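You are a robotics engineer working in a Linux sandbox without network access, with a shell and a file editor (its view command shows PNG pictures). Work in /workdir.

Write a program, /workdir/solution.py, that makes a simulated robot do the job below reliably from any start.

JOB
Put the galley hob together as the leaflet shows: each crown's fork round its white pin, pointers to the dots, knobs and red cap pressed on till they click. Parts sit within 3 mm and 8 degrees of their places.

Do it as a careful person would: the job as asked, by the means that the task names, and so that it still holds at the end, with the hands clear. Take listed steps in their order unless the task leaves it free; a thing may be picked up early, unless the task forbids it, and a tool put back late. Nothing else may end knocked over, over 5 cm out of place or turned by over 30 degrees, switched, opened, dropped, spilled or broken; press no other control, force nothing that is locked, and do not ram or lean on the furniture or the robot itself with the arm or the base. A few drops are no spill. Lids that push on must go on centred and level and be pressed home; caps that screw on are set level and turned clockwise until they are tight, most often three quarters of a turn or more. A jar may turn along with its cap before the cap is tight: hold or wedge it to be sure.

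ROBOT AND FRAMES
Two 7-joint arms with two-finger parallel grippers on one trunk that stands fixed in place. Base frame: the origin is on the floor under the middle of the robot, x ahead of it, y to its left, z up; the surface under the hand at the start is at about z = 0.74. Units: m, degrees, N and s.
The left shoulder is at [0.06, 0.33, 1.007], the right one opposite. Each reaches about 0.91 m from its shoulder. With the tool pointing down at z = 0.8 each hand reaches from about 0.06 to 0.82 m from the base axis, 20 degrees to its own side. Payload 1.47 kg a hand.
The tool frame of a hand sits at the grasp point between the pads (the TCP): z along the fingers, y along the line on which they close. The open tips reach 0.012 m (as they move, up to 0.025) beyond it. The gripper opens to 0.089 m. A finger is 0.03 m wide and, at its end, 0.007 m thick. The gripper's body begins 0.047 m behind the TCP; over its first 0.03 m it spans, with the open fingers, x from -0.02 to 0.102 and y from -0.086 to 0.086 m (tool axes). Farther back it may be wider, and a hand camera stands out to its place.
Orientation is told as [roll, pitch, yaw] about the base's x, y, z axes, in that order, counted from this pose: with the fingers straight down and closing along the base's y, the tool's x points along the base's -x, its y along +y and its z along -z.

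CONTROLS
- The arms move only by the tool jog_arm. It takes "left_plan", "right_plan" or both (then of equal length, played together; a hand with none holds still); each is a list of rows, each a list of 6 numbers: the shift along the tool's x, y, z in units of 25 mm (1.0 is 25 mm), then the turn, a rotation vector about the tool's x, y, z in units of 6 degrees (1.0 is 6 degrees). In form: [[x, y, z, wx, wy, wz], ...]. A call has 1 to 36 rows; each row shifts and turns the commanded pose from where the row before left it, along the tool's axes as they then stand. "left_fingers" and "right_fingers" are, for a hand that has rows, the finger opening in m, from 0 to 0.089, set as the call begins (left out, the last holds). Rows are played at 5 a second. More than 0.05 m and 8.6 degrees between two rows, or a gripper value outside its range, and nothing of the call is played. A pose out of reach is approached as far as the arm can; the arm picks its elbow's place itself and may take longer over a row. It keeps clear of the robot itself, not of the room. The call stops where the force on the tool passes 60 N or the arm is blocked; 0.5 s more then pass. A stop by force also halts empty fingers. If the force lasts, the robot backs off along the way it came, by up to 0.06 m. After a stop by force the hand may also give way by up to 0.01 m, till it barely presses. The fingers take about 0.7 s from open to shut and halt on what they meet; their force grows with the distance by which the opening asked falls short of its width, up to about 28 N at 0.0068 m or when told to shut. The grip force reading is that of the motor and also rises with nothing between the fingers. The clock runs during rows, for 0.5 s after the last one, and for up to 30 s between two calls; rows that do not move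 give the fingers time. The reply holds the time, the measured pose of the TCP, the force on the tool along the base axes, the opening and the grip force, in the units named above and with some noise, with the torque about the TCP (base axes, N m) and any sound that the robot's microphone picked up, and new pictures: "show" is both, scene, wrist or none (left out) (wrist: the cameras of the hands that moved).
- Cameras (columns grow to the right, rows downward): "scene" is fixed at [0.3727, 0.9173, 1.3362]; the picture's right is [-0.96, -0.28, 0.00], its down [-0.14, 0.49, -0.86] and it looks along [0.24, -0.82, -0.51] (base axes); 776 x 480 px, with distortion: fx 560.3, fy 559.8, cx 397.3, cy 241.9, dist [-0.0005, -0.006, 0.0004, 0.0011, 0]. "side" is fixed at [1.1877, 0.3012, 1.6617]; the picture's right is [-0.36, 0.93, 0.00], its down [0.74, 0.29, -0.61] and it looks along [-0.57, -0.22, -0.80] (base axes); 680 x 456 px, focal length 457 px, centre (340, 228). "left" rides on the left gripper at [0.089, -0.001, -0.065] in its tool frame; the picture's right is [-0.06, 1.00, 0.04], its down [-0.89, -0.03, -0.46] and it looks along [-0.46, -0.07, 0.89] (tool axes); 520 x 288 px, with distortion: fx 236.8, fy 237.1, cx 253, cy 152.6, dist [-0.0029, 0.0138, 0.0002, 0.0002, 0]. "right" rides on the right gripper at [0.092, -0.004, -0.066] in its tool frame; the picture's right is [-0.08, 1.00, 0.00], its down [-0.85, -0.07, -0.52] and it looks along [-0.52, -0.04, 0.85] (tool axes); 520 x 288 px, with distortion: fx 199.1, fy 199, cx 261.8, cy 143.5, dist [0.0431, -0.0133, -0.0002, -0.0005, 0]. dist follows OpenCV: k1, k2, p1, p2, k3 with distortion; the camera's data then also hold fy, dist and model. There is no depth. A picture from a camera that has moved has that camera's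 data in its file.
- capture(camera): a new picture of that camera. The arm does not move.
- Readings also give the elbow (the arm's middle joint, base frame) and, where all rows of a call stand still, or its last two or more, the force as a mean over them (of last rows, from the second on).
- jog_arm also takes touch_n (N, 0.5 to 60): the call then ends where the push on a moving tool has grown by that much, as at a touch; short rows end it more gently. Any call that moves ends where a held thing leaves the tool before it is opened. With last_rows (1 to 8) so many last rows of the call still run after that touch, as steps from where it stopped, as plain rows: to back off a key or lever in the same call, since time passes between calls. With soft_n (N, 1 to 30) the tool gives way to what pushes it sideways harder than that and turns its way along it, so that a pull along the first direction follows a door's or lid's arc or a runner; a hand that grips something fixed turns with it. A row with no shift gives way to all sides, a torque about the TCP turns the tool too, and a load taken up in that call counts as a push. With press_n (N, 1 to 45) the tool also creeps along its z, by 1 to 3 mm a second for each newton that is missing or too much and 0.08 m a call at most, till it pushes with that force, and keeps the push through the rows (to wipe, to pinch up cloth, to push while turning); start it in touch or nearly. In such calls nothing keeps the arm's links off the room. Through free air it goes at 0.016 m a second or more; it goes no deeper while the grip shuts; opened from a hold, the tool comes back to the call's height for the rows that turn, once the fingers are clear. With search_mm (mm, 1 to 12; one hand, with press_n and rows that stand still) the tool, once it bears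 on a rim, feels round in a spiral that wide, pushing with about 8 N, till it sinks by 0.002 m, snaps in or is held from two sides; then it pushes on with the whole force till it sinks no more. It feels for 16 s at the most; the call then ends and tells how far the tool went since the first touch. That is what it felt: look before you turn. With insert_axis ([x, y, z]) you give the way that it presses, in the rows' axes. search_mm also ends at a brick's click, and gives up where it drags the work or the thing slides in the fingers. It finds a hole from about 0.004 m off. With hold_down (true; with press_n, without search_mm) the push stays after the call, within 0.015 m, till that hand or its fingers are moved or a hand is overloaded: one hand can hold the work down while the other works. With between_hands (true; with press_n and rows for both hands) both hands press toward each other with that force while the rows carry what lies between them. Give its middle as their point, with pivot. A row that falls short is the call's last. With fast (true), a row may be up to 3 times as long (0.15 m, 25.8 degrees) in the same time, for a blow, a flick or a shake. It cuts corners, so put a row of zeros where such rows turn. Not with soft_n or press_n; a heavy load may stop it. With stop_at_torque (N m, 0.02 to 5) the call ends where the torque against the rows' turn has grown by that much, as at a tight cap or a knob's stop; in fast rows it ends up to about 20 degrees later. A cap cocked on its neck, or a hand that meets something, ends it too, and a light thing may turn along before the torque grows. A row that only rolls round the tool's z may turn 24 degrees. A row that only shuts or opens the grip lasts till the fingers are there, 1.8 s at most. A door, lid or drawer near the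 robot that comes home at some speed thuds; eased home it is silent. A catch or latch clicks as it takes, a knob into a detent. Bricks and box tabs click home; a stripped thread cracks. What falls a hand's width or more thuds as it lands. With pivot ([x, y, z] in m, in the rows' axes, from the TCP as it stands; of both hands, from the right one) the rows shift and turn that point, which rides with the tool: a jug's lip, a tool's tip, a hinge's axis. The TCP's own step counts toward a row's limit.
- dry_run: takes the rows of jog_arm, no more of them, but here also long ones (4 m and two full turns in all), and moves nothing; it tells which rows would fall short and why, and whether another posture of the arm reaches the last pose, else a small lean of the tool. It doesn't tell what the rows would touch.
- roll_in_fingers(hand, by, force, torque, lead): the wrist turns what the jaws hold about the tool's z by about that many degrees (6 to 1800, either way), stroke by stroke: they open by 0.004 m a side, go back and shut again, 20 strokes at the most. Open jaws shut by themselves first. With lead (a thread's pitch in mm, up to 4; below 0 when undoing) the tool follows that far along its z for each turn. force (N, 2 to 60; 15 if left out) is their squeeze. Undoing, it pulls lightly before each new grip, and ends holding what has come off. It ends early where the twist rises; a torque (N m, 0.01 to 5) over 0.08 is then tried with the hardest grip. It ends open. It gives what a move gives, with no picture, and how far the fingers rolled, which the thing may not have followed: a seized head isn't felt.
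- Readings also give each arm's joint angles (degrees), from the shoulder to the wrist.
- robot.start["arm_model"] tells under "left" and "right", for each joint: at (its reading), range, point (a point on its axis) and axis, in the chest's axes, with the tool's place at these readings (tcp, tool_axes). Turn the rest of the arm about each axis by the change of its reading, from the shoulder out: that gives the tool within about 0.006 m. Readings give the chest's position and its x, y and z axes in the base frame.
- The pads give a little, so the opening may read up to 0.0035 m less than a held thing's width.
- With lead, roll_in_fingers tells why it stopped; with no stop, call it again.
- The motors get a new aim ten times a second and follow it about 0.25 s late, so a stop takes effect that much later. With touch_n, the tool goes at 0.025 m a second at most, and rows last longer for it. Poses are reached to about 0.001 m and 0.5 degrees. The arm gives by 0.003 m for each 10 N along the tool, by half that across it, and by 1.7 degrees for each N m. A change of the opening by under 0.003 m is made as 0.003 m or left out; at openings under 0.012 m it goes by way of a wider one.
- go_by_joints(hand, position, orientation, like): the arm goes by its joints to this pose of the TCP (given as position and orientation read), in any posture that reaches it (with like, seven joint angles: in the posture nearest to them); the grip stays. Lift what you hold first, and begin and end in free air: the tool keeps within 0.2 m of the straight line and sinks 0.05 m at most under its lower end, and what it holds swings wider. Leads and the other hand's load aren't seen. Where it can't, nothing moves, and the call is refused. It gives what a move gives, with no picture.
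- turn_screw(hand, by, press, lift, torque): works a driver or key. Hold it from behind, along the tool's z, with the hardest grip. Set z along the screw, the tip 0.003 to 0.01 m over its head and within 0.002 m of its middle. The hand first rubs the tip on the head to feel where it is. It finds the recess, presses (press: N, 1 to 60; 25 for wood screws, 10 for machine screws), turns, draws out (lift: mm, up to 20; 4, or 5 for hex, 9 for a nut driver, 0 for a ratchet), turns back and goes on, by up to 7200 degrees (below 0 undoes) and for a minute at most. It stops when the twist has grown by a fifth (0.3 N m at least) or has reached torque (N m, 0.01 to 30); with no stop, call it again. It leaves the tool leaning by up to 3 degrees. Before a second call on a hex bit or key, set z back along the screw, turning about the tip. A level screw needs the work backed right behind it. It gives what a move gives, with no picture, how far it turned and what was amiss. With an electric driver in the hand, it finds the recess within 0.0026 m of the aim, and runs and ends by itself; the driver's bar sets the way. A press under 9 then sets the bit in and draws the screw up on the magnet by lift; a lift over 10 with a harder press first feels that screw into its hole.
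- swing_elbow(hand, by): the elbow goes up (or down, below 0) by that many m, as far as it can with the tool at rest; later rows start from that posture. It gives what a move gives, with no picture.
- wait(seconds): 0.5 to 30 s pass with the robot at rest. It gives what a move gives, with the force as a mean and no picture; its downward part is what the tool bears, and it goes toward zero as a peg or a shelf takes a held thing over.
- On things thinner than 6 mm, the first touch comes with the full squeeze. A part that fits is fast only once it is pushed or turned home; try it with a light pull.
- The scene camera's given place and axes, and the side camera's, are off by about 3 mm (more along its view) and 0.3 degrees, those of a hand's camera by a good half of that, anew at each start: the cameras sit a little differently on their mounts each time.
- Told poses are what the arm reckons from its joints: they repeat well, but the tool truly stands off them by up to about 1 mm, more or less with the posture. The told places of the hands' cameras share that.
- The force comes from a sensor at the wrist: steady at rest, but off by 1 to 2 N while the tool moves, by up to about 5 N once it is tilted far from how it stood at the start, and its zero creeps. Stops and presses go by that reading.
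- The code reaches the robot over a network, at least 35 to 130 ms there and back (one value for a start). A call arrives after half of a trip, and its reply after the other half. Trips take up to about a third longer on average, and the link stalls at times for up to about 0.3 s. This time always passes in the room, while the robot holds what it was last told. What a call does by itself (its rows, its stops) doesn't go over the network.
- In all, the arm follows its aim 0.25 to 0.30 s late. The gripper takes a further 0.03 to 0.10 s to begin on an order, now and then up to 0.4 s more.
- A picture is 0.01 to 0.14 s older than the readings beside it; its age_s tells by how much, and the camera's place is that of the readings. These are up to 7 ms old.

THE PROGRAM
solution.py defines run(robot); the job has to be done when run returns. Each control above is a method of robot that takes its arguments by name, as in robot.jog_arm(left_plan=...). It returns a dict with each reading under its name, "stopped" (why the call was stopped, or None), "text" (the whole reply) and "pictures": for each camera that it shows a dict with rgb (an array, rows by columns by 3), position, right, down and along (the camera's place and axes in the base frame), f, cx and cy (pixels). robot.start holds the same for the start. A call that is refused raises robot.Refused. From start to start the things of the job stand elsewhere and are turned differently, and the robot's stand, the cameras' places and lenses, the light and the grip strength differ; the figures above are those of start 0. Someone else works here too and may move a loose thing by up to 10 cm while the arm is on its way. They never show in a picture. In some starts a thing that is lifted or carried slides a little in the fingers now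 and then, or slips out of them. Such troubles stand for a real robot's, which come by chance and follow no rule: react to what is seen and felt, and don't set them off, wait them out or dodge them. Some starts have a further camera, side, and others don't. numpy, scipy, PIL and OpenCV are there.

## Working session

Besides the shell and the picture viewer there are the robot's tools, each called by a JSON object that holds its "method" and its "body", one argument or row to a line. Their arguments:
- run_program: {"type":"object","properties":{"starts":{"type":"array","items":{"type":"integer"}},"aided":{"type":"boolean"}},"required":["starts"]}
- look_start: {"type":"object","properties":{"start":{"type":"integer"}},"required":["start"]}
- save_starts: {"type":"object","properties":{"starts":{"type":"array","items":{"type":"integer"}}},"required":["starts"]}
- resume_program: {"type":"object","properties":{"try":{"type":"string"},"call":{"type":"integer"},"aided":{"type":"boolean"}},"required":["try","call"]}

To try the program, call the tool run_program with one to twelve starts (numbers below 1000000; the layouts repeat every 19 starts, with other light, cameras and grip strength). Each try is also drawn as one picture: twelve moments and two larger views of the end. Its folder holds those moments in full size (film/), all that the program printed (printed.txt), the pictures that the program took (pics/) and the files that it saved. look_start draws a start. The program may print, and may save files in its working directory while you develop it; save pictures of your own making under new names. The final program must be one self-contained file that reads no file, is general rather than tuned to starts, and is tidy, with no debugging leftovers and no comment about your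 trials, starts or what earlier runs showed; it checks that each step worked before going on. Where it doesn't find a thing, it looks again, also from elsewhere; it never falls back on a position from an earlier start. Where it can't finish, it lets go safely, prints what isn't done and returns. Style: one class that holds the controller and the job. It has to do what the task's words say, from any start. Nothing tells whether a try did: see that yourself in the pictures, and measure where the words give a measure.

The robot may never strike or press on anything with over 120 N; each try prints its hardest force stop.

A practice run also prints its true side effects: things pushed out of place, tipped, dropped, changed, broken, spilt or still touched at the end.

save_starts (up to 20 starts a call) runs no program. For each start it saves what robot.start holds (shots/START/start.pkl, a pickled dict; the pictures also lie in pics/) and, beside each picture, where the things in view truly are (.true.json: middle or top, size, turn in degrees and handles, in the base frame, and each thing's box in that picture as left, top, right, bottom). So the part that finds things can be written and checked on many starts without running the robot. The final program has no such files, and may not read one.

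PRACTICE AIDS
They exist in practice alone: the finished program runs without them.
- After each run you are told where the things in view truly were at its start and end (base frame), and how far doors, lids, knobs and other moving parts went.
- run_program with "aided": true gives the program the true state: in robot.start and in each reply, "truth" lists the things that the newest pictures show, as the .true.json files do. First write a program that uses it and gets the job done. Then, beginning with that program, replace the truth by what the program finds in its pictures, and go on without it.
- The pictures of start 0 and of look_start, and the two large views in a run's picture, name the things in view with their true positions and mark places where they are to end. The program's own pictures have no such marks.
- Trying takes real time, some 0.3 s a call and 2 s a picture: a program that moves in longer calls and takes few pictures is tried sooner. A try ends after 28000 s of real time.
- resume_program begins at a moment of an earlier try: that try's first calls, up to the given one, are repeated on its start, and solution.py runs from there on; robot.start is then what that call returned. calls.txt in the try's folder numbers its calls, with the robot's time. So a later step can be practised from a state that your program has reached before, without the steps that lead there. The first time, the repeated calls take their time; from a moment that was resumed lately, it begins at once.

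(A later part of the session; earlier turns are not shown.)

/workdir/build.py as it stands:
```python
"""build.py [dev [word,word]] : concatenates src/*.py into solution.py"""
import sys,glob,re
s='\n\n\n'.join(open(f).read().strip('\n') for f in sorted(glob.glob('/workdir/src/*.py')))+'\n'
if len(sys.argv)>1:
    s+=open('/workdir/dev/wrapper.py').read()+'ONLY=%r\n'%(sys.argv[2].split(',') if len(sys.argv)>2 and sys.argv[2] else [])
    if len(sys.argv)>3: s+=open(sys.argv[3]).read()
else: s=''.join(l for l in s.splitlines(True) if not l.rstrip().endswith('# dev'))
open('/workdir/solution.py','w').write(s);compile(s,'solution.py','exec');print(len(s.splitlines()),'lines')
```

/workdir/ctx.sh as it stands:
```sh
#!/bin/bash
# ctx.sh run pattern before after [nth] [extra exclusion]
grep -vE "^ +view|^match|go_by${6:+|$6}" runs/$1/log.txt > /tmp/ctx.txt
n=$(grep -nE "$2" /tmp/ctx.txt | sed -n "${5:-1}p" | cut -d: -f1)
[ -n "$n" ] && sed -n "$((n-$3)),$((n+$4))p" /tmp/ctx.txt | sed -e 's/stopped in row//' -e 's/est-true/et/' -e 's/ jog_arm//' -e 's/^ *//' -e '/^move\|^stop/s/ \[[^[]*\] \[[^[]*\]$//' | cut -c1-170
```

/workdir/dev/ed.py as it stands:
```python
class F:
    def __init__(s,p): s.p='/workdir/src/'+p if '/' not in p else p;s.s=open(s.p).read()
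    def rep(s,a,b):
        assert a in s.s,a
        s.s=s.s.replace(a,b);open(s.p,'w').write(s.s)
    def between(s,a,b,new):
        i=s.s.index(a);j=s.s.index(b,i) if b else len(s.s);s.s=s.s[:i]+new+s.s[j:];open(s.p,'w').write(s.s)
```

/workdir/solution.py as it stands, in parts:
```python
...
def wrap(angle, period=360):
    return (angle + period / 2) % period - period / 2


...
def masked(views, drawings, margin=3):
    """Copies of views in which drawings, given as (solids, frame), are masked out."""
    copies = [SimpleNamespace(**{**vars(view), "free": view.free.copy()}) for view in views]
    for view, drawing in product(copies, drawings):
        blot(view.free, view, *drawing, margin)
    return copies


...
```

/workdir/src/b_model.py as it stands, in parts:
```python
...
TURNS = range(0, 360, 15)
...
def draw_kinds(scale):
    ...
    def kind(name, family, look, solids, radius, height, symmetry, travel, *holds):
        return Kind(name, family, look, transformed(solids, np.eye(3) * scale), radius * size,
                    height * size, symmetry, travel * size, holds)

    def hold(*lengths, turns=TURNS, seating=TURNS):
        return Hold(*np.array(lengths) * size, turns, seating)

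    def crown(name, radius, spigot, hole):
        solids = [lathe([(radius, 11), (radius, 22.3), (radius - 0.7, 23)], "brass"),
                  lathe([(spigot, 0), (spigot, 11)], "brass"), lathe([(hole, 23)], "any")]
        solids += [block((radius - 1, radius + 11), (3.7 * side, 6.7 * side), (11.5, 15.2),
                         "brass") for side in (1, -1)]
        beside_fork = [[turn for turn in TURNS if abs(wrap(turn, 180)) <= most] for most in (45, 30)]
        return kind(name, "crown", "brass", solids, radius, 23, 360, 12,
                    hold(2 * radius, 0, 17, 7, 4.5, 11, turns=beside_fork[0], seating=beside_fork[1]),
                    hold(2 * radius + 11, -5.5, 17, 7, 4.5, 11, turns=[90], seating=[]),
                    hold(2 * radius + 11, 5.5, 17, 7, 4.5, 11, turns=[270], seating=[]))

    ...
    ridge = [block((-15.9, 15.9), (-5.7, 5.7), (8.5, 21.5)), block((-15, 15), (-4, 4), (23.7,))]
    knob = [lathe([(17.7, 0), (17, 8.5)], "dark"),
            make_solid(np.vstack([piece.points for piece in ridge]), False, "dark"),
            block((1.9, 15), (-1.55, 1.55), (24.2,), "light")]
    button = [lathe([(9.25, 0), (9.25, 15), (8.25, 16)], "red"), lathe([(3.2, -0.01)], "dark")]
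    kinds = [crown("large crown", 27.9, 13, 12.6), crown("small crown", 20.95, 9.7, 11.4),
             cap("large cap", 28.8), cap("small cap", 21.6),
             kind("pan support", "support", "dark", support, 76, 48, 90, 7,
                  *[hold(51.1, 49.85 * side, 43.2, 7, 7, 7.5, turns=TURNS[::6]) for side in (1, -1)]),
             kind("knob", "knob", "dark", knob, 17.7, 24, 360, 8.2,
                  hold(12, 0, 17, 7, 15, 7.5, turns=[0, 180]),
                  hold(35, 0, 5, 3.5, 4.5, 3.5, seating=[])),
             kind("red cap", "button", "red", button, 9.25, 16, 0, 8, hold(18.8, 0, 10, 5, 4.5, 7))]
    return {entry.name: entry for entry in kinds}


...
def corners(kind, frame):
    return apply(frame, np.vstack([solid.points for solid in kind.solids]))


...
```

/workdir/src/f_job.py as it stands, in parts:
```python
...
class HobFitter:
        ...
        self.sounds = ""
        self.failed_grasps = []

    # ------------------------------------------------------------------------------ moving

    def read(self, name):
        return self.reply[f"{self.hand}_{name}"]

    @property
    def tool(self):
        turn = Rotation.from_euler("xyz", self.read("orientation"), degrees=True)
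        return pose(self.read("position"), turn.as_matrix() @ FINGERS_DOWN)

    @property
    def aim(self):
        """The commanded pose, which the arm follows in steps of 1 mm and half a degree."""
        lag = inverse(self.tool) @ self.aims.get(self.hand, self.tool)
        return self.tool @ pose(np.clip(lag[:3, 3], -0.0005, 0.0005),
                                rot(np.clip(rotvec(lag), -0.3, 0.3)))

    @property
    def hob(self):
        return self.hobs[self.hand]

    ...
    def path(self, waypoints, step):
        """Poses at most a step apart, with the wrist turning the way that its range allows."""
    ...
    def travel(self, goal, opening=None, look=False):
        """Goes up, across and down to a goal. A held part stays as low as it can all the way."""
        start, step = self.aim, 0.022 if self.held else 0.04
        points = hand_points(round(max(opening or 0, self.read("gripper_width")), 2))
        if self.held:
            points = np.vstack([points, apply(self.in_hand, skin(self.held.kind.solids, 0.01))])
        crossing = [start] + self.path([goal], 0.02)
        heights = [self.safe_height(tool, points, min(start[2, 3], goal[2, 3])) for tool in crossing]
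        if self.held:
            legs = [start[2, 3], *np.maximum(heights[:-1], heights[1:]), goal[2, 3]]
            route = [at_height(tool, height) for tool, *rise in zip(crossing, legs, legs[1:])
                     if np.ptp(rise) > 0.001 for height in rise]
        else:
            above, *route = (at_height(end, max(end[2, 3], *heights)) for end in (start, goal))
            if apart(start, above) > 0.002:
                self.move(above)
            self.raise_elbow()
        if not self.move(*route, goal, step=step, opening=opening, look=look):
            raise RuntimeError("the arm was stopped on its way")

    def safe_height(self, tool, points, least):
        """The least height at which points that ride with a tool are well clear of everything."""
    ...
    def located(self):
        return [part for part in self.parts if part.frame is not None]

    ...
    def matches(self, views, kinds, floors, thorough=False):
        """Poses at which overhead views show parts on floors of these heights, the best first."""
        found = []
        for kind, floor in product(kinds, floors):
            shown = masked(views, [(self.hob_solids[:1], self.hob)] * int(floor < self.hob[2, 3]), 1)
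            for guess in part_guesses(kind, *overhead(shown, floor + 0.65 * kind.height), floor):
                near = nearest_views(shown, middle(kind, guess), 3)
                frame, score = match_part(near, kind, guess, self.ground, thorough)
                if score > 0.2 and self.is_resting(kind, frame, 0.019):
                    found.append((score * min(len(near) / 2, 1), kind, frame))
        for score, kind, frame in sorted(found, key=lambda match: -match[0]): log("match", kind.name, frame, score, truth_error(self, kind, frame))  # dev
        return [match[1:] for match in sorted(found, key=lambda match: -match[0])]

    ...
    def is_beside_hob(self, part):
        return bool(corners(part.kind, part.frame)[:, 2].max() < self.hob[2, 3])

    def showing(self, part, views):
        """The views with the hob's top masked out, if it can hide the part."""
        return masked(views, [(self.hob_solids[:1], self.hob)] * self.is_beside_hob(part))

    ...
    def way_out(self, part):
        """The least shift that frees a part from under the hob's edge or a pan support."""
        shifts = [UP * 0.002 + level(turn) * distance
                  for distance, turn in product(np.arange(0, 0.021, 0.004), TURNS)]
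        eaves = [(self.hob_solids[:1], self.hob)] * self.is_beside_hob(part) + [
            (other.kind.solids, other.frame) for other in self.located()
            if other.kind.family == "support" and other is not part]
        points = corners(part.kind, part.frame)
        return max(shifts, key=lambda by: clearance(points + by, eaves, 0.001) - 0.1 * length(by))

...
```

```bash
cd /workdir && cat > /tmp/e.py <<'EOF'
exec(open('/workdir/dev/ed.py').read())
f=F('b_model.py')
f.rep('''        beside_fork = [[turn for turn in TURNS if abs(wrap(turn, 180)) <= most] for most in (45, 30)]
''','''        turns, seating = ([turn for turn in TURNS if abs(wrap(turn, 180)) <= most]
                          for most in (45, 30))
''')
f.rep("turns=beside_fork[0], seating=beside_fork[1]","turns=turns, seating=seating")
f.rep('''                  *[hold(51.1, 49.85 * side, 43.2, 7, 7, 7.5, turns=TURNS[::6]) for side in (1, -1)]),''','''                  hold(51.1, 49.85, 43.2, 7, 7, 7.5, turns=TURNS[::6]),
                  hold(51.1, -49.85, 43.2, 7, 7, 7.5, turns=TURNS[::6])),''')
f=F('f_job.py')
f.rep('''        crossing = [start] + self.path([goal], 0.02)
        heights = [self.safe_height(tool, points, min(start[2, 3], goal[2, 3])) for tool in crossing]''','''        crossing, least = [start] + self.path([goal], 0.02), min(start[2, 3], goal[2, 3])
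        heights = [self.safe_height(tool, points, least) for tool in crossing]''')
f.rep('''            shown = masked(views, [(self.hob_solids[:1], self.hob)] * int(floor < self.hob[2, 3]), 1)''','''            shown = masked(views, self.hob_top, 1) if floor < self.hob[2, 3] else views''')
f.rep('''return masked(views, [(self.hob_solids[:1], self.hob)] * self.is_beside_hob(part))''','''return masked(views, self.hob_top) if self.is_beside_hob(part) else views''')
f.rep('''        eaves = [(self.hob_solids[:1], self.hob)] * self.is_beside_hob(part) + [
            (other.kind.solids, other.frame) for other in self.located()
            if other.kind.family == "support" and other is not part]
''','''        eaves = [(other.kind.solids, other.frame) for other in self.located()
                 if other.kind.family == "support" and other is not part]
        if self.is_beside_hob(part):
            eaves += self.hob_top
''')
f.rep("return bool(corners(part.kind, part.frame)[:, 2].max() < self.hob[2, 3])","return corners(part.kind, part.frame)[:, 2].max() < self.hob[2, 3]")
f.rep('''    @property
    def ground''','''    @property
    def hob_top(self):
        return [(self.hob_solids[:1], self.hob)]

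    @property
    def ground''')
EOF
python3 /tmp/e.py; python3 build.py; awk 'length>100{print FILENAME": "FNR": "length}' solution.py; python3 build.py dev; ls runs/014_start0
```

```text
1526 lines
1592 lines
calls.txt
film
film.png
log.txt
pics
printed.txt
solution.py
views.pkl
```

{"method": "run_program", "body": {
  "starts": [100,101,102,103,104,105,106,107,108,109]
}}

```text
start 100: the program ran to its end; ended at 812 s after 256 calls; force stops 0; side effects: none; picture: runs/015_start100/film.png
truly, at the start (base frame, m): large burner crown middle [0.615, -0.339, 0.757], turned -112.0 degrees; large burner cap middle [0.611, -0.504, 0.753], turned -13.0 degrees; pan support middle [0.754, -0.399, 0.77], turned 91.0 degrees; small burner crown middle [0.518, 0.07, 0.751], turned 41.0 degrees; small burner cap middle [0.588, 0.304, 0.753], turned -123.0 degrees; pan support middle [0.779, 0.2, 0.77], turned 85.0 degrees; control knob middle [0.517, -0.323, 0.758], turned -119.0 degrees; control knob middle [0.576, 0.204, 0.758], turned -132.0 degrees; igniter cap middle [0.495, -0.518, 0.748], turned 176.0 degrees; hob pan middle [0.699, -0.097, 0.78], turned -92.0 degrees; hob kit board middle [0.687, -0.096, 0.742], turned -92.0 degrees
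truly, at the end (base frame, m): large burner crown middle [0.731, 0.003, 0.802], turned -93.0 degrees; large burner cap middle [0.736, 0.003, 0.815], turned -56.0 degrees; pan support middle [0.726, -0.199, 0.814], turned 87.0 degrees; small burner crown middle [0.722, -0.2, 0.802], turned -91.0 degrees; small burner cap middle [0.728, -0.2, 0.815], turned 155.0 degrees; pan support middle [0.737, 0.002, 0.814], turned 87.0 degrees; control knob middle [0.589, -0.193, 0.804], turned -93.0 degrees; control knob middle [0.598, 0.01, 0.804], turned -92.0 degrees; igniter cap middle [0.594, -0.092, 0.8], turned -169.0 degrees; wood stain tin middle [0.727, -0.653, 0.798], turned -138.0 degrees
red cap: it has been moved
The hob is put together.
calls 256 views 121 clock 811.8 real 760 cpu 43

start 101: the program ran to its end; ended at 787 s after 237 calls; force stops 0; side effects: none; picture: runs/015_start101/film.png
truly, at the start (base frame, m): large burner crown middle [0.598, -0.122, 0.758], turned -107.0 degrees; large burner cap middle [0.585, -0.323, 0.749], turned -13.0 degrees; pan support middle [0.747, -0.156, 0.77], turned 91.0 degrees; small burner crown middle [0.574, 0.374, 0.758], turned -67.0 degrees; small burner cap middle [0.594, 0.553, 0.751], turned 152.0 degrees; pan support middle [0.714, 0.45, 0.77], turned -7.0 degrees; control knob middle [0.471, 0.178, 0.756], turned 45.0 degrees; control knob middle [0.511, 0.42, 0.759], turned -127.0 degrees; igniter cap middle [0.478, -0.036, 0.749], turned 124.0 degrees; hob pan middle [0.659, 0.13, 0.779], turned -87.0 degrees; hob kit board middle [0.647, 0.129, 0.744], turned -87.0 degrees
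truly, at the end (base frame, m): large burner crown middle [0.68, 0.225, 0.799], turned -87.0 degrees; large burner cap middle [0.685, 0.226, 0.812], turned -159.0 degrees; pan support middle [0.695, 0.038, 0.81], turned 93.0 degrees; small burner crown middle [0.69, 0.038, 0.799], turned -87.0 degrees; small burner cap middle [0.695, 0.038, 0.812], turned 77.0 degrees; pan support middle [0.686, 0.226, 0.81], turned -87.0 degrees; control knob middle [0.567, 0.032, 0.802], turned -87.0 degrees; control knob middle [0.558, 0.219, 0.802], turned -88.0 degrees; igniter cap middle [0.563, 0.125, 0.798], turned -156.0 degrees; light bulb box middle [0.478, 0.642, 0.8], turned 78.0 degrees
large crown: it has been moved
The hob is put together.
calls 237 views 119 clock 786.8 real 669 cpu 39

start 102: the program ran to its end; ended at 817 s after 255 calls; force stops 0; side effects: none; picture: runs/015_start102/film.png
truly, at the start (base frame, m): large burner crown middle [0.605, -0.306, 0.748], turned -109.0 degrees; large burner cap middle [0.612, -0.418, 0.744], turned 1.0 degrees; pan support middle [0.751, -0.361, 0.761], turned -85.0 degrees; small burner crown middle [0.597, 0.218, 0.748], turned -69.0 degrees; small burner cap middle [0.585, 0.378, 0.744], turned 56.0 degrees; pan support middle [0.74, 0.291, 0.761], turned 96.0 degrees; control knob middle [0.583, -0.495, 0.746], turned 72.0 degrees; control knob middle [0.532, 0.268, 0.748], turned -129.0 degrees; igniter cap middle [0.506, -0.234, 0.744], turned 37.0 degrees; hob pan middle [0.677, -0.043, 0.771], turned -89.0 degrees; hob kit board middle [0.664, -0.043, 0.733], turned -89.0 degrees
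truly, at the end (base frame, m): large burner crown middle [0.703, 0.059, 0.792], turned -89.0 degrees; large burner cap middle [0.709, 0.059, 0.806], turned -24.0 degrees; pan support middle [0.712, -0.144, 0.804], turned -89.0 degrees; small burner crown middle [0.706, -0.143, 0.792], turned -89.0 degrees; small burner cap middle [0.712, -0.143, 0.806], turned 108.0 degrees; pan support middle [0.709, 0.059, 0.804], turned 91.0 degrees; control knob middle [0.575, -0.146, 0.795], turned -88.0 degrees; control knob middle [0.571, 0.057, 0.795], turned -89.0 degrees; igniter cap middle [0.573, -0.045, 0.791], turned 137.0 degrees; wood stain tin middle [0.758, 0.532, 0.789], turned 58.0 degrees
large cap: it slipped out of the fingers
The hob is put together.
calls 255 views 119 clock 817.1 real 730 cpu 44

start 103: the program ran to its end; ended at 732 s after 237 calls; force stops 0; side effects: none; picture: runs/015_start103/film.png
truly, at the start (base frame, m): large burner crown middle [0.601, -0.299, 0.761], turned -113.0 degrees; large burner cap middle [0.569, -0.48, 0.751], turned -82.0 degrees; pan support middle [0.735, -0.35, 0.772], turned 174.0 degrees; small burner crown middle [0.628, 0.195, 0.761], turned -73.0 degrees; small burner cap middle [0.639, 0.3, 0.757], turned -3.0 degrees; pan support middle [0.783, 0.251, 0.772], turned 173.0 degrees; control knob middle [0.495, -0.397, 0.761], turned 134.0 degrees; control knob middle [0.568, 0.247, 0.761], turned -133.0 degrees; igniter cap middle [0.638, -0.442, 0.757], turned -34.0 degrees
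truly, at the end (base frame, m): large burner crown middle [0.719, 0.033, 0.8], turned -93.0 degrees; large burner cap middle [0.724, 0.032, 0.813], turned 5.0 degrees; pan support middle [0.714, -0.149, 0.811], turned 177.0 degrees; small burner crown middle [0.709, -0.149, 0.8], turned -93.0 degrees; small burner cap middle [0.714, -0.149, 0.813], turned -5.0 degrees; pan support middle [0.723, 0.032, 0.811], turned 177.0 degrees; control knob middle [0.591, -0.142, 0.803], turned -94.0 degrees; control knob middle [0.601, 0.039, 0.803], turned -93.0 degrees; igniter cap middle [0.596, -0.051, 0.799], turned -30.0 degrees; light bulb box middle [0.732, -0.633, 0.803], turned -164.0 degrees
large cap: it slipped out of the fingers
The hob is put together.
calls 237 views 112 clock 732.1 real 671 cpu 40

start 104: the program ran to its end; ended at 734 s after 230 calls; force stops 0; side effects: none; picture: runs/015_start104/film.png
truly, at the start (base frame, m): large burner crown middle [0.541, -0.332, 0.751], turned 26.0 degrees; large burner cap middle [0.691, -0.311, 0.75], turned 69.0 degrees; pan support middle [0.771, -0.177, 0.77], turned 97.0 degrees; small burner crown middle [0.463, 0.318, 0.751], turned -11.0 degrees; small burner cap middle [0.559, 0.502, 0.753], turned 7.0 degrees; pan support middle [0.687, 0.497, 0.77], turned -173.0 degrees; control knob middle [0.501, 0.016, 0.755], turned -63.0 degrees; control knob middle [0.502, 0.435, 0.757], turned -123.0 degrees; igniter cap middle [0.517, -0.123, 0.748], turned -124.0 degrees
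truly, at the end (base frame, m): large burner crown middle [0.686, 0.241, 0.801], turned -83.0 degrees; large burner cap middle [0.693, 0.242, 0.814], turned 176.0 degrees; pan support middle [0.715, 0.043, 0.812], turned 97.0 degrees; small burner crown middle [0.71, 0.043, 0.801], turned -83.0 degrees; small burner cap middle [0.715, 0.043, 0.814], turned 7.0 degrees; pan support middle [0.691, 0.242, 0.812], turned -173.0 degrees; control knob middle [0.581, 0.027, 0.803], turned -83.0 degrees; control knob middle [0.557, 0.225, 0.803], turned -83.0 degrees; igniter cap middle [0.569, 0.126, 0.799], turned 161.0 degrees; light bulb box middle [0.548, 0.719, 0.798], turned -61.0 degrees
The hob is put together.
calls 230 views 111 clock 734.1 real 626 cpu 37

start 105: the program ran to its end; ended at 690 s after 226 calls; force stops 0; side effects: none; picture: runs/015_start105/film.png
truly, at the start (base frame, m): large burner crown middle [0.602, -0.404, 0.758], turned -117.0 degrees; large burner cap middle [0.595, -0.557, 0.754], turned 68.0 degrees; pan support middle [0.738, -0.456, 0.77], turned 78.0 degrees; small burner crown middle [0.664, 0.113, 0.758], turned -77.0 degrees; small burner cap middle [0.678, 0.272, 0.754], turned -6.0 degrees; pan support middle [0.824, 0.146, 0.77], turned 94.0 degrees; control knob middle [0.522, -0.189, 0.756], turned -35.0 degrees; control knob middle [0.611, 0.172, 0.758], turned -137.0 degrees; igniter cap middle [0.5, -0.567, 0.754], turned 179.0 degrees; light bulb box middle [0.619, -0.734, 0.799], turned 23.0 degrees; hob pan middle [0.705, -0.154, 0.78], turned -97.0 degrees
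truly, at the end (base frame, m): large burner crown middle [0.744, -0.06, 0.801], turned -97.0 degrees; large burner cap middle [0.75, -0.061, 0.814], turned 30.0 degrees; pan support middle [0.726, -0.255, 0.812], turned 83.0 degrees; small burner crown middle [0.721, -0.254, 0.801], turned -96.0 degrees; small burner cap middle [0.727, -0.255, 0.814], turned 87.0 degrees; pan support middle [0.75, -0.06, 0.812], turned 83.0 degrees; control knob middle [0.594, -0.239, 0.803], turned -96.0 degrees; control knob middle [0.617, -0.045, 0.803], turned -97.0 degrees; igniter cap middle [0.605, -0.142, 0.799], turned 157.0 degrees; light bulb box middle [0.619, -0.734, 0.799], turned 23.0 degrees
The hob is put together.
calls 226 views 107 clock 689.8 real 665 cpu 36

start 106: the program ran to its end; ended at 698 s after 224 calls; force stops 0; side effects: none; picture: runs/015_start106/film.png
truly, at the start (base frame, m): large burner crown middle [0.645, -0.247, 0.752], turned -107.0 degrees; large burner cap middle [0.656, -0.354, 0.748], turned 3.0 degrees; pan support middle [0.78, -0.311, 0.764], turned 95.0 degrees; small burner crown middle [0.511, 0.085, 0.746], turned -43.0 degrees; small burner cap middle [0.584, 0.404, 0.748], turned 173.0 degrees; pan support middle [0.797, 0.334, 0.764], turned 122.0 degrees; control knob middle [0.556, -0.441, 0.747], turned 179.0 degrees; control knob middle [0.553, 0.302, 0.752], turned -127.0 degrees; igniter cap middle [0.554, -0.26, 0.749], turned 86.0 degrees; hob pan middle [0.704, 0.009, 0.773], turned -87.0 degrees; hob kit board middle [0.692, 0.008, 0.738], turned -87.0 degrees
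truly, at the end (base frame, m): large burner crown middle [0.725, 0.106, 0.794], turned -87.0 degrees; large burner cap middle [0.73, 0.106, 0.806], turned 106.0 degrees; pan support middle [0.741, -0.085, 0.805], turned 93.0 degrees; small burner crown middle [0.736, -0.085, 0.794], turned -87.0 degrees; small burner cap middle [0.741, -0.084, 0.806], turned 36.0 degrees; pan support middle [0.731, 0.105, 0.805], turned 93.0 degrees; control knob middle [0.612, -0.092, 0.796], turned -87.0 degrees; control knob middle [0.601, 0.098, 0.796], turned -87.0 degrees; igniter cap middle [0.606, 0.003, 0.792], turned 84.0 degrees; light bulb box middle [0.688, -0.551, 0.794], turned 58.0 degrees
The hob is put together.
calls 224 views 105 clock 697.6 real 615 cpu 39

start 107: the program ran to its end; ended at 790 s after 249 calls; force stops 0; side effects: none; picture: runs/015_start107/film.png
truly, at the start (base frame, m): large burner crown middle [0.584, -0.281, 0.763], turned -116.0 degrees; large burner cap middle [0.602, -0.439, 0.759], turned -102.0 degrees; pan support middle [0.724, -0.343, 0.774], turned -18.0 degrees; small burner crown middle [0.64, 0.208, 0.763], turned -76.0 degrees; small burner cap middle [0.661, 0.391, 0.754], turned 115.0 degrees; pan support middle [0.792, 0.256, 0.774], turned 76.0 degrees; control knob middle [0.493, -0.459, 0.758], turned -153.0 degrees; control knob middle [0.584, 0.263, 0.763], turned -136.0 degrees; igniter cap middle [0.481, -0.243, 0.757], turned -127.0 degrees
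truly, at the end (base frame, m): large burner crown middle [0.72, 0.042, 0.803], turned -96.0 degrees; large burner cap middle [0.726, 0.041, 0.815], turned -16.0 degrees; pan support middle [0.705, -0.139, 0.813], turned -7.0 degrees; small burner crown middle [0.701, -0.138, 0.803], turned -96.0 degrees; small burner cap middle [0.706, -0.139, 0.815], turned 101.0 degrees; pan support middle [0.726, 0.041, 0.813], turned 83.0 degrees; control knob middle [0.583, -0.125, 0.805], turned -97.0 degrees; control knob middle [0.603, 0.055, 0.805], turned -96.0 degrees; igniter cap middle [0.593, -0.035, 0.801], turned -56.0 degrees
small cap: it slipped out of the fingers
The hob is put together.
calls 249 views 120 clock 789.8 real 670 cpu 46

start 108: the program ran to its end; ended at 772 s after 224 calls; force stops 0; side effects: none; picture: runs/015_start108/film.png
truly, at the start (base frame, m): large burner crown middle [0.596, -0.158, 0.763], turned -113.0 degrees; large burner cap middle [0.51, -0.34, 0.754], turned -25.0 degrees; pan support middle [0.737, -0.218, 0.775], turned -172.0 degrees; small burner crown middle [0.497, 0.378, 0.757], turned -165.0 degrees; small burner cap middle [0.607, 0.508, 0.754], turned 61.0 degrees; pan support middle [0.765, 0.393, 0.775], turned 84.0 degrees; control knob middle [0.488, -0.173, 0.762], turned -39.0 degrees; control knob middle [0.557, 0.382, 0.763], turned -133.0 degrees; igniter cap middle [0.612, -0.364, 0.754], turned 35.0 degrees; hob pan middle [0.682, 0.083, 0.783], turned -93.0 degrees
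truly, at the end (base frame, m): large burner crown middle [0.714, 0.173, 0.803], turned -93.0 degrees; large burner cap middle [0.719, 0.172, 0.815], turned 90.0 degrees; pan support middle [0.71, -0.011, 0.814], turned 178.0 degrees; small burner crown middle [0.705, -0.011, 0.803], turned -94.0 degrees; small burner cap middle [0.71, -0.011, 0.815], turned -91.0 degrees; pan support middle [0.718, 0.173, 0.814], turned 88.0 degrees; control knob middle [0.585, -0.006, 0.806], turned -92.0 degrees; control knob middle [0.593, 0.178, 0.806], turned -93.0 degrees; igniter cap middle [0.589, 0.086, 0.802], turned 4.0 degrees; light bulb box middle [0.683, 0.619, 0.805], turned -16.0 degrees
The hob is put together.
calls 224 views 110 clock 772.3 real 690 cpu 57

start 109: the program ran to its end; ended at 815 s after 257 calls; force stops 0; side effects: none; picture: runs/015_start109/film.png
truly, at the start (base frame, m): large burner crown middle [0.608, 0.032, 0.767], turned -103.0 degrees; large burner cap middle [0.677, -0.151, 0.757], turned -122.0 degrees; pan support middle [0.758, -0.004, 0.78], turned 100.0 degrees; small burner crown middle [0.453, 0.351, 0.761], turned -17.0 degrees; small burner cap middle [0.541, 0.629, 0.763], turned 7.0 degrees; pan support middle [0.692, 0.653, 0.777], turned -10.0 degrees; control knob middle [0.487, 0.141, 0.766], turned 162.0 degrees; control knob middle [0.495, 0.67, 0.767], turned -10.0 degrees; igniter cap middle [0.59, -0.152, 0.758], turned -177.0 degrees; wood stain tin middle [0.589, -0.306, 0.808], turned 128.0 degrees; hob pan middle [0.654, 0.287, 0.789], turned -83.0 degrees; hob kit board middle [0.642, 0.286, 0.752], turned -83.0 degrees
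truly, at the end (base frame, m): large burner crown middle [0.669, 0.39, 0.811], turned -83.0 degrees; large burner cap middle [0.675, 0.39, 0.824], turned -57.0 degrees; pan support middle [0.7, 0.191, 0.823], turned -173.0 degrees; small burner crown middle [0.694, 0.191, 0.811], turned -83.0 degrees; small burner cap middle [0.699, 0.191, 0.824], turned 23.0 degrees; pan support middle [0.676, 0.391, 0.823], turned 97.0 degrees; control knob middle [0.564, 0.175, 0.813], turned -84.0 degrees; control knob middle [0.54, 0.374, 0.813], turned -83.0 degrees; igniter cap middle [0.552, 0.275, 0.809], turned 53.0 degrees; wood stain tin middle [0.581, -0.323, 0.808], turned 128.0 degrees
The hob is put together.
calls 257 views 123 clock 815.3 real 735 cpu 45
```

```bash
cd /workdir; cat runs/015_start109/printed.txt | head -5; tail -3 runs/015_start109/calls.txt | cut -c1-300; for s in $(seq 100 109); do echo $s snaps $(grep -c "'snap'" runs/015_start$s/log.txt) $(grep -o "'heard': '[a-z, ]*'" runs/015_start$s/log.txt | grep -v snap | sort | uniq -c) insp $(grep inspect runs/015_start$s/log.txt | awk '{printf "%s ", $(NF-2)}') searched $(grep -c searched runs/015_start$s/log.txt); done; ./ctx.sh 015_start109 "plan red cap" 0 60 1 "call" | cut -c1-130 | grep -E "plan|meas|stop|l[4-9][0-9] "
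```

```text
The hob is put together.
calls 257 views 123 clock 815.3 real 735 cpu 45
255 810.3 s jog_arm
256 813.5 s jog_arm
257 815.3 s go_by_joints
100 snaps 3 insp 0.63 0.70 0.78 0.82 0.80 0.86 0.91 searched 1
101 snaps 3 insp 0.72 0.75 0.76 0.83 0.84 0.86 0.90 searched 0
102 snaps 3 insp 0.72 0.74 0.82 0.88 0.86 0.90 0.92 searched 0
103 snaps 3 insp 0.69 0.61 0.79 0.86 0.83 0.89 0.92 searched 1
104 snaps 3 insp 0.74 0.70 0.75 0.88 0.83 0.90 0.90 searched 0
105 snaps 3 insp 0.68 0.68 0.75 0.79 0.79 0.90 0.87 searched 0
106 snaps 3 insp 0.75 0.70 0.78 0.86 0.85 0.92 0.93 searched 0
107 snaps 3 insp 0.69 0.73 0.81 0.84 0.84 0.85 0.91 searched 0
108 snaps 3 insp 0.71 0.71 0.79 0.84 0.87 0.82 0.92 searched 1
109 snaps 3 insp 0.74 0.67 0.76 0.86 0.87 0.89 0.93 searched 1
plan red cap left <0.0006 -0.0010 0.0312 b120.0 t164.0> True <-0.1029 0.0000 0.0031 b-105.0 t0.0> 1.53
measured red cap left <0.5881 -0.1439 0.7588 b93.0 t92.2> 0.83 
measured red cap left <0.5880 -0.1439 0.7587 b93.2 t91.9> 0.82 
plan red cap right <-0.0208 0.0036 0.0139 b-158.8 t131.5> False <-0.0994 -0.0522 0.0053 b75.9 t34.2> 24.9
plan red cap right <-0.0208 0.0036 0.0139 b-158.8 t131.5> False <-0.0994 -0.0522 0.0053 b75.9 t34.2> 24.0
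measured red cap right <0.5888 -0.1430 0.7588 b93.9 t90.2> 0.84 
measured red cap right <0.5888 -0.1430 0.7587 b93.5 t90.4> 0.81 
plan red cap right <-0.0207 0.0036 0.0145 b-159.4 t133.0> False <-0.0993 -0.0520 0.0051 b75.2 t33.0> 23.3
move 0.593 -0.157 0.819 h120 l50 err [-0.58 0.05 -0.17]
stop [-0.10 0.30 0.40] 0.593 -0.158 0.779 h120 l51 err [-0.17 0.82 36.1]
move 0.593 -0.158 0.779 h120 l51 err [0.63 -0.18 -0.37]
move 0.594 -0.158 0.799 h120 l51 err [0.12 -0.33 -0.40]
stop [0.50 0.70 1.10] 0.563 0.210 0.817 h-98 l20 err [1.21 0.29 10.0]
plan red cap left <-0.0020 0.0020 0.0299 b135.0 t172.0> True <-0.1029 0.0000 0.0031 b150.0 t0.0> 2.22
measured red cap left <0.5627 0.2226 0.7984 b-61.1 t2.0> 0.92 
plan red cap left <0.0000 0.0000 0.0301 b0.0 t180.0> True <-0.1029 0.0000 0.0031 b15.0 t0.0> 0.68
stop [0.10 0.00 0.90] 0.552 0.274 0.824 h22 l0 err [0.24 -0.01 9.63]
```

View /workdir/runs/015_start109/film.png

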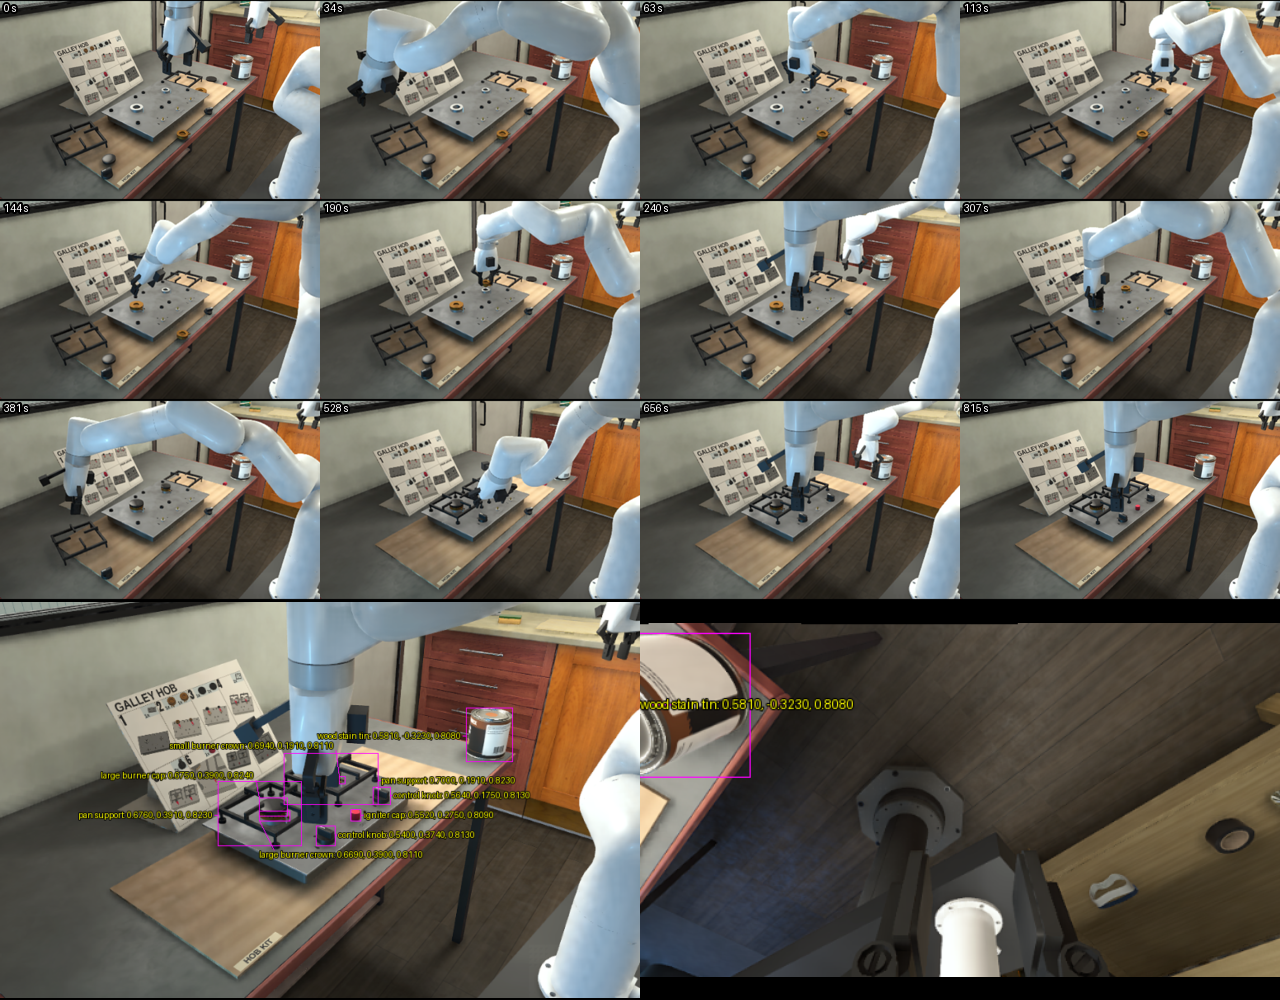

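```bash
cd /workdir && grep -h -A3 "^  joint" runs/01[2345]_*/log.txt | grep "stop" | cut -c1-100 | awk '{print}' | tail -22; grep -h "^  joint" runs/01[2345]_*/log.txt | wc -l; for s in 100 103 108 109; do ./ctx.sh 015_start$s searched 7 1 1 "move|stop|hob|call" | cut -c1-140 | tail -6; done
```

```text
    call 50 164.8 jog_arm {'touch_n': 5} stopped in row 3 (right hand): TOUCH 
    call 59 193.2 jog_arm {'touch_n': 5} stopped in row 6 (right hand): TOUCH 
      stop [-0.50 0.40 0.80] 0.610 -0.319 0.775 h71 l1 err [0.74 -0.05 27.4] [0.35 0.30 -0.16] [-28 
    call 60 194.6 jog_arm {'touch_n': 5} stopped in row 4 (right hand): TOUCH 
    call 70 224.3 jog_arm {'touch_n': 5} stopped in row 6 (right hand): TOUCH 
      stop [-0.40 -0.30 1.30] 0.610 -0.320 0.775 h71 l1 err [1.16 -0.69 27.1] [0.23 0.70 -0.31] [-9 
    call 71 225.7 jog_arm {'touch_n': 5} stopped in row 4 (right hand): TOUCH 
    call 80 253.8 jog_arm {'touch_n': 5} stopped in row 6 (right hand): TOUCH 
      stop [0.50 -0.20 1.00] 0.610 -0.319 0.775 h71 l1 err [1.18 0.13 27.1] [0.36 0.15 0.24] [-19 29
    call 81 255.2 jog_arm {'touch_n': 5} stopped in row 4 (right hand): TOUCH 
    call 90 283.4 jog_arm {'touch_n': 5} stopped in row 6 (right hand): TOUCH 
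      stop [-0.40 0.10 1.40] 0.610 -0.319 0.775 h71 l1 err [0.92 -0.01 27.6] [-0.19 0.21 -0.33] [-29
    call 91 284.8 jog_arm {'touch_n': 5} stopped in row 4 (right hand): TOUCH 
    call 101 314.4 jog_arm {'touch_n': 5} stopped in row 6 (right hand): TOUCH 
      stop [0.20 -0.10 1.20] 0.611 -0.319 0.775 h71 l0 err [0.38 0.25 27.3] [0.37 -0.25 -0.19] [-8 2
    call 102 315.7 jog_arm {'touch_n': 5} stopped in row 3 (right hand): TOUCH 
    call 363 1189.1 jog_arm {'touch_n': 7} stopped in row 6 (right hand): TOUCH 
    call 318 1038.1 jog_arm {'touch_n': 7} stopped in row 7 (right hand): TOUCH 
    call 170 560.2 jog_arm {'touch_n': 5} stopped in row 11 (left hand): TOUCH 
      stop [-0.50 0.00 -0.30] 0.502 0.435 0.780 h-33 l1 err [-0.64 0.36 -0.75] [0.20 0.01 0.15] [-18
    call 211 682.1 jog_arm {'touch_n': 5} stopped in row 3 (right hand): TOUCH 
      stop [-0.10 0.30 0.40] 0.593 -0.158 0.779 h120 l51 err [-0.17 0.82 36.1] [-0.73 0.02 -0.12] [-
428
in hand 0.64 0.64 [-0.47 0.39 0.49 -0.04 0.10 -0.03]
held 
touched [-0.16 0.33 6.87] [-1.00 -0.10 -0.40] 
touched [-0.46 0.03 6.27] [-0.30 -0.30 -0.90] 
searched [-2.36 -0.47 -1.43] [0.00 -0.40 0.00] 
measured small crown right <0.7269 -0.2008 0.7901 b178.3 t0.0> 0.61 
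in hand 0.77 0.77 [-0.11 0.14 0.41 -0.00 -0.53 -0.63]
held 
touched [0.60 -0.16 6.50] [-0.40 -0.10 0.00] 
touched [0.50 -0.26 6.20] [-0.60 -0.10 -0.30] 
searched [-1.80 -0.56 -0.40] [-0.20 0.20 0.60] 
measured small crown right <0.7136 -0.1490 0.7906 b176.9 t0.0> 0.73 
in hand 0.75 0.75 [-0.35 0.31 -0.00 0.03 -1.03 -0.03]
held 
touched [0.01 -0.23 6.40] [0.10 0.20 0.20] 
touched [-0.09 -0.33 5.70] [0.00 0.10 -0.40] 
searched [2.31 -0.23 -1.40] [-0.50 -2.40 0.30] 
measured small crown left <0.7104 -0.0116 0.7928 b176.0 t0.0> 0.72 
in hand 0.78 0.78 [-0.89 0.18 0.81 -0.07 0.11 -0.11]
held 
touched [0.47 0.31 7.36] [-0.60 0.50 0.40] 
touched [-0.33 0.21 6.46] [-0.80 0.50 0.20] 
searched [-0.73 0.21 -0.94] [0.30 0.10 0.60] 
measured small crown left <0.6989 0.1904 0.7993 b-173.6 t0.0> 0.69 
```

```bash
cd /workdir && for s in 100 103 108 109; do grep -h "search_mm" runs/015_start$s/log.txt | cut -c1-260; done; for s in $(seq 100 109); do awk '/plan small crown.*True/{p=$8" "$9; f=1} f&&/touched/{print p,$2,$3,$4; f=0}' runs/015_start$s/log.txt; done;  for s in $(seq 100 109); do awk '/plan large crown.*True/{p=$8" "$9; f=1} f&&/touched/{printf "%s ", $4; f=0}' runs/015_start$s/log.txt; done; grep -B14 searched runs/015_start100/log.txt | grep view | tail -1
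```

```text
    call 72 248.9 jog_arm {'press_n': 8, 'search_mm': 3} stopped in row 8 (right hand): it sank and bears again, or is held from two sides {'the right tool went since the first touch': [-0.0028, -0.0001, -0.0008]}
    call 56 189.5 jog_arm {'press_n': 8, 'search_mm': 3} stopped in row 8 (right hand): it sank and bears again, or is held from two sides {'the right tool went since the first touch': [-0.002, -0.0003, -0.0002]}
    call 58 218.1 jog_arm {'press_n': 8, 'search_mm': 3}  {'the left tool went since the first touch': [0.0022, -0.0003, -0.0005]}
    call 59 198.6 jog_arm {'press_n': 8, 'search_mm': 3} stopped in row 8 (left hand): it sank and bears again, or is held from two sides {'the left tool went since the first touch': [-0.0007, 0.0002, -0.0079]}
b180.0 t180.0> [-0.16 0.33 6.87]
b-165.0 t172.0> [0.29 -0.03 6.76]
b150.0 t180.0> [-0.04 0.51 -0.50]
b-150.0 t156.0> [0.60 -0.16 6.50]
b150.0 t172.0> [-0.41 0.03 -0.51]
b-150.0 t164.0> [-0.11 -0.47 -0.41]
b165.0 t172.0> [-0.35 0.09 -0.53]
b180.0 t180.0> [-0.45 -0.36 -0.14]
b150.0 t172.0> [0.01 -0.23 6.40]
b150.0 t180.0> [0.47 0.31 7.36]
7.17] 0.27] 0.17] 0.03] 7.77] -0.15] -0.08] 6.99] 0.18] 0.42]      view 41
```

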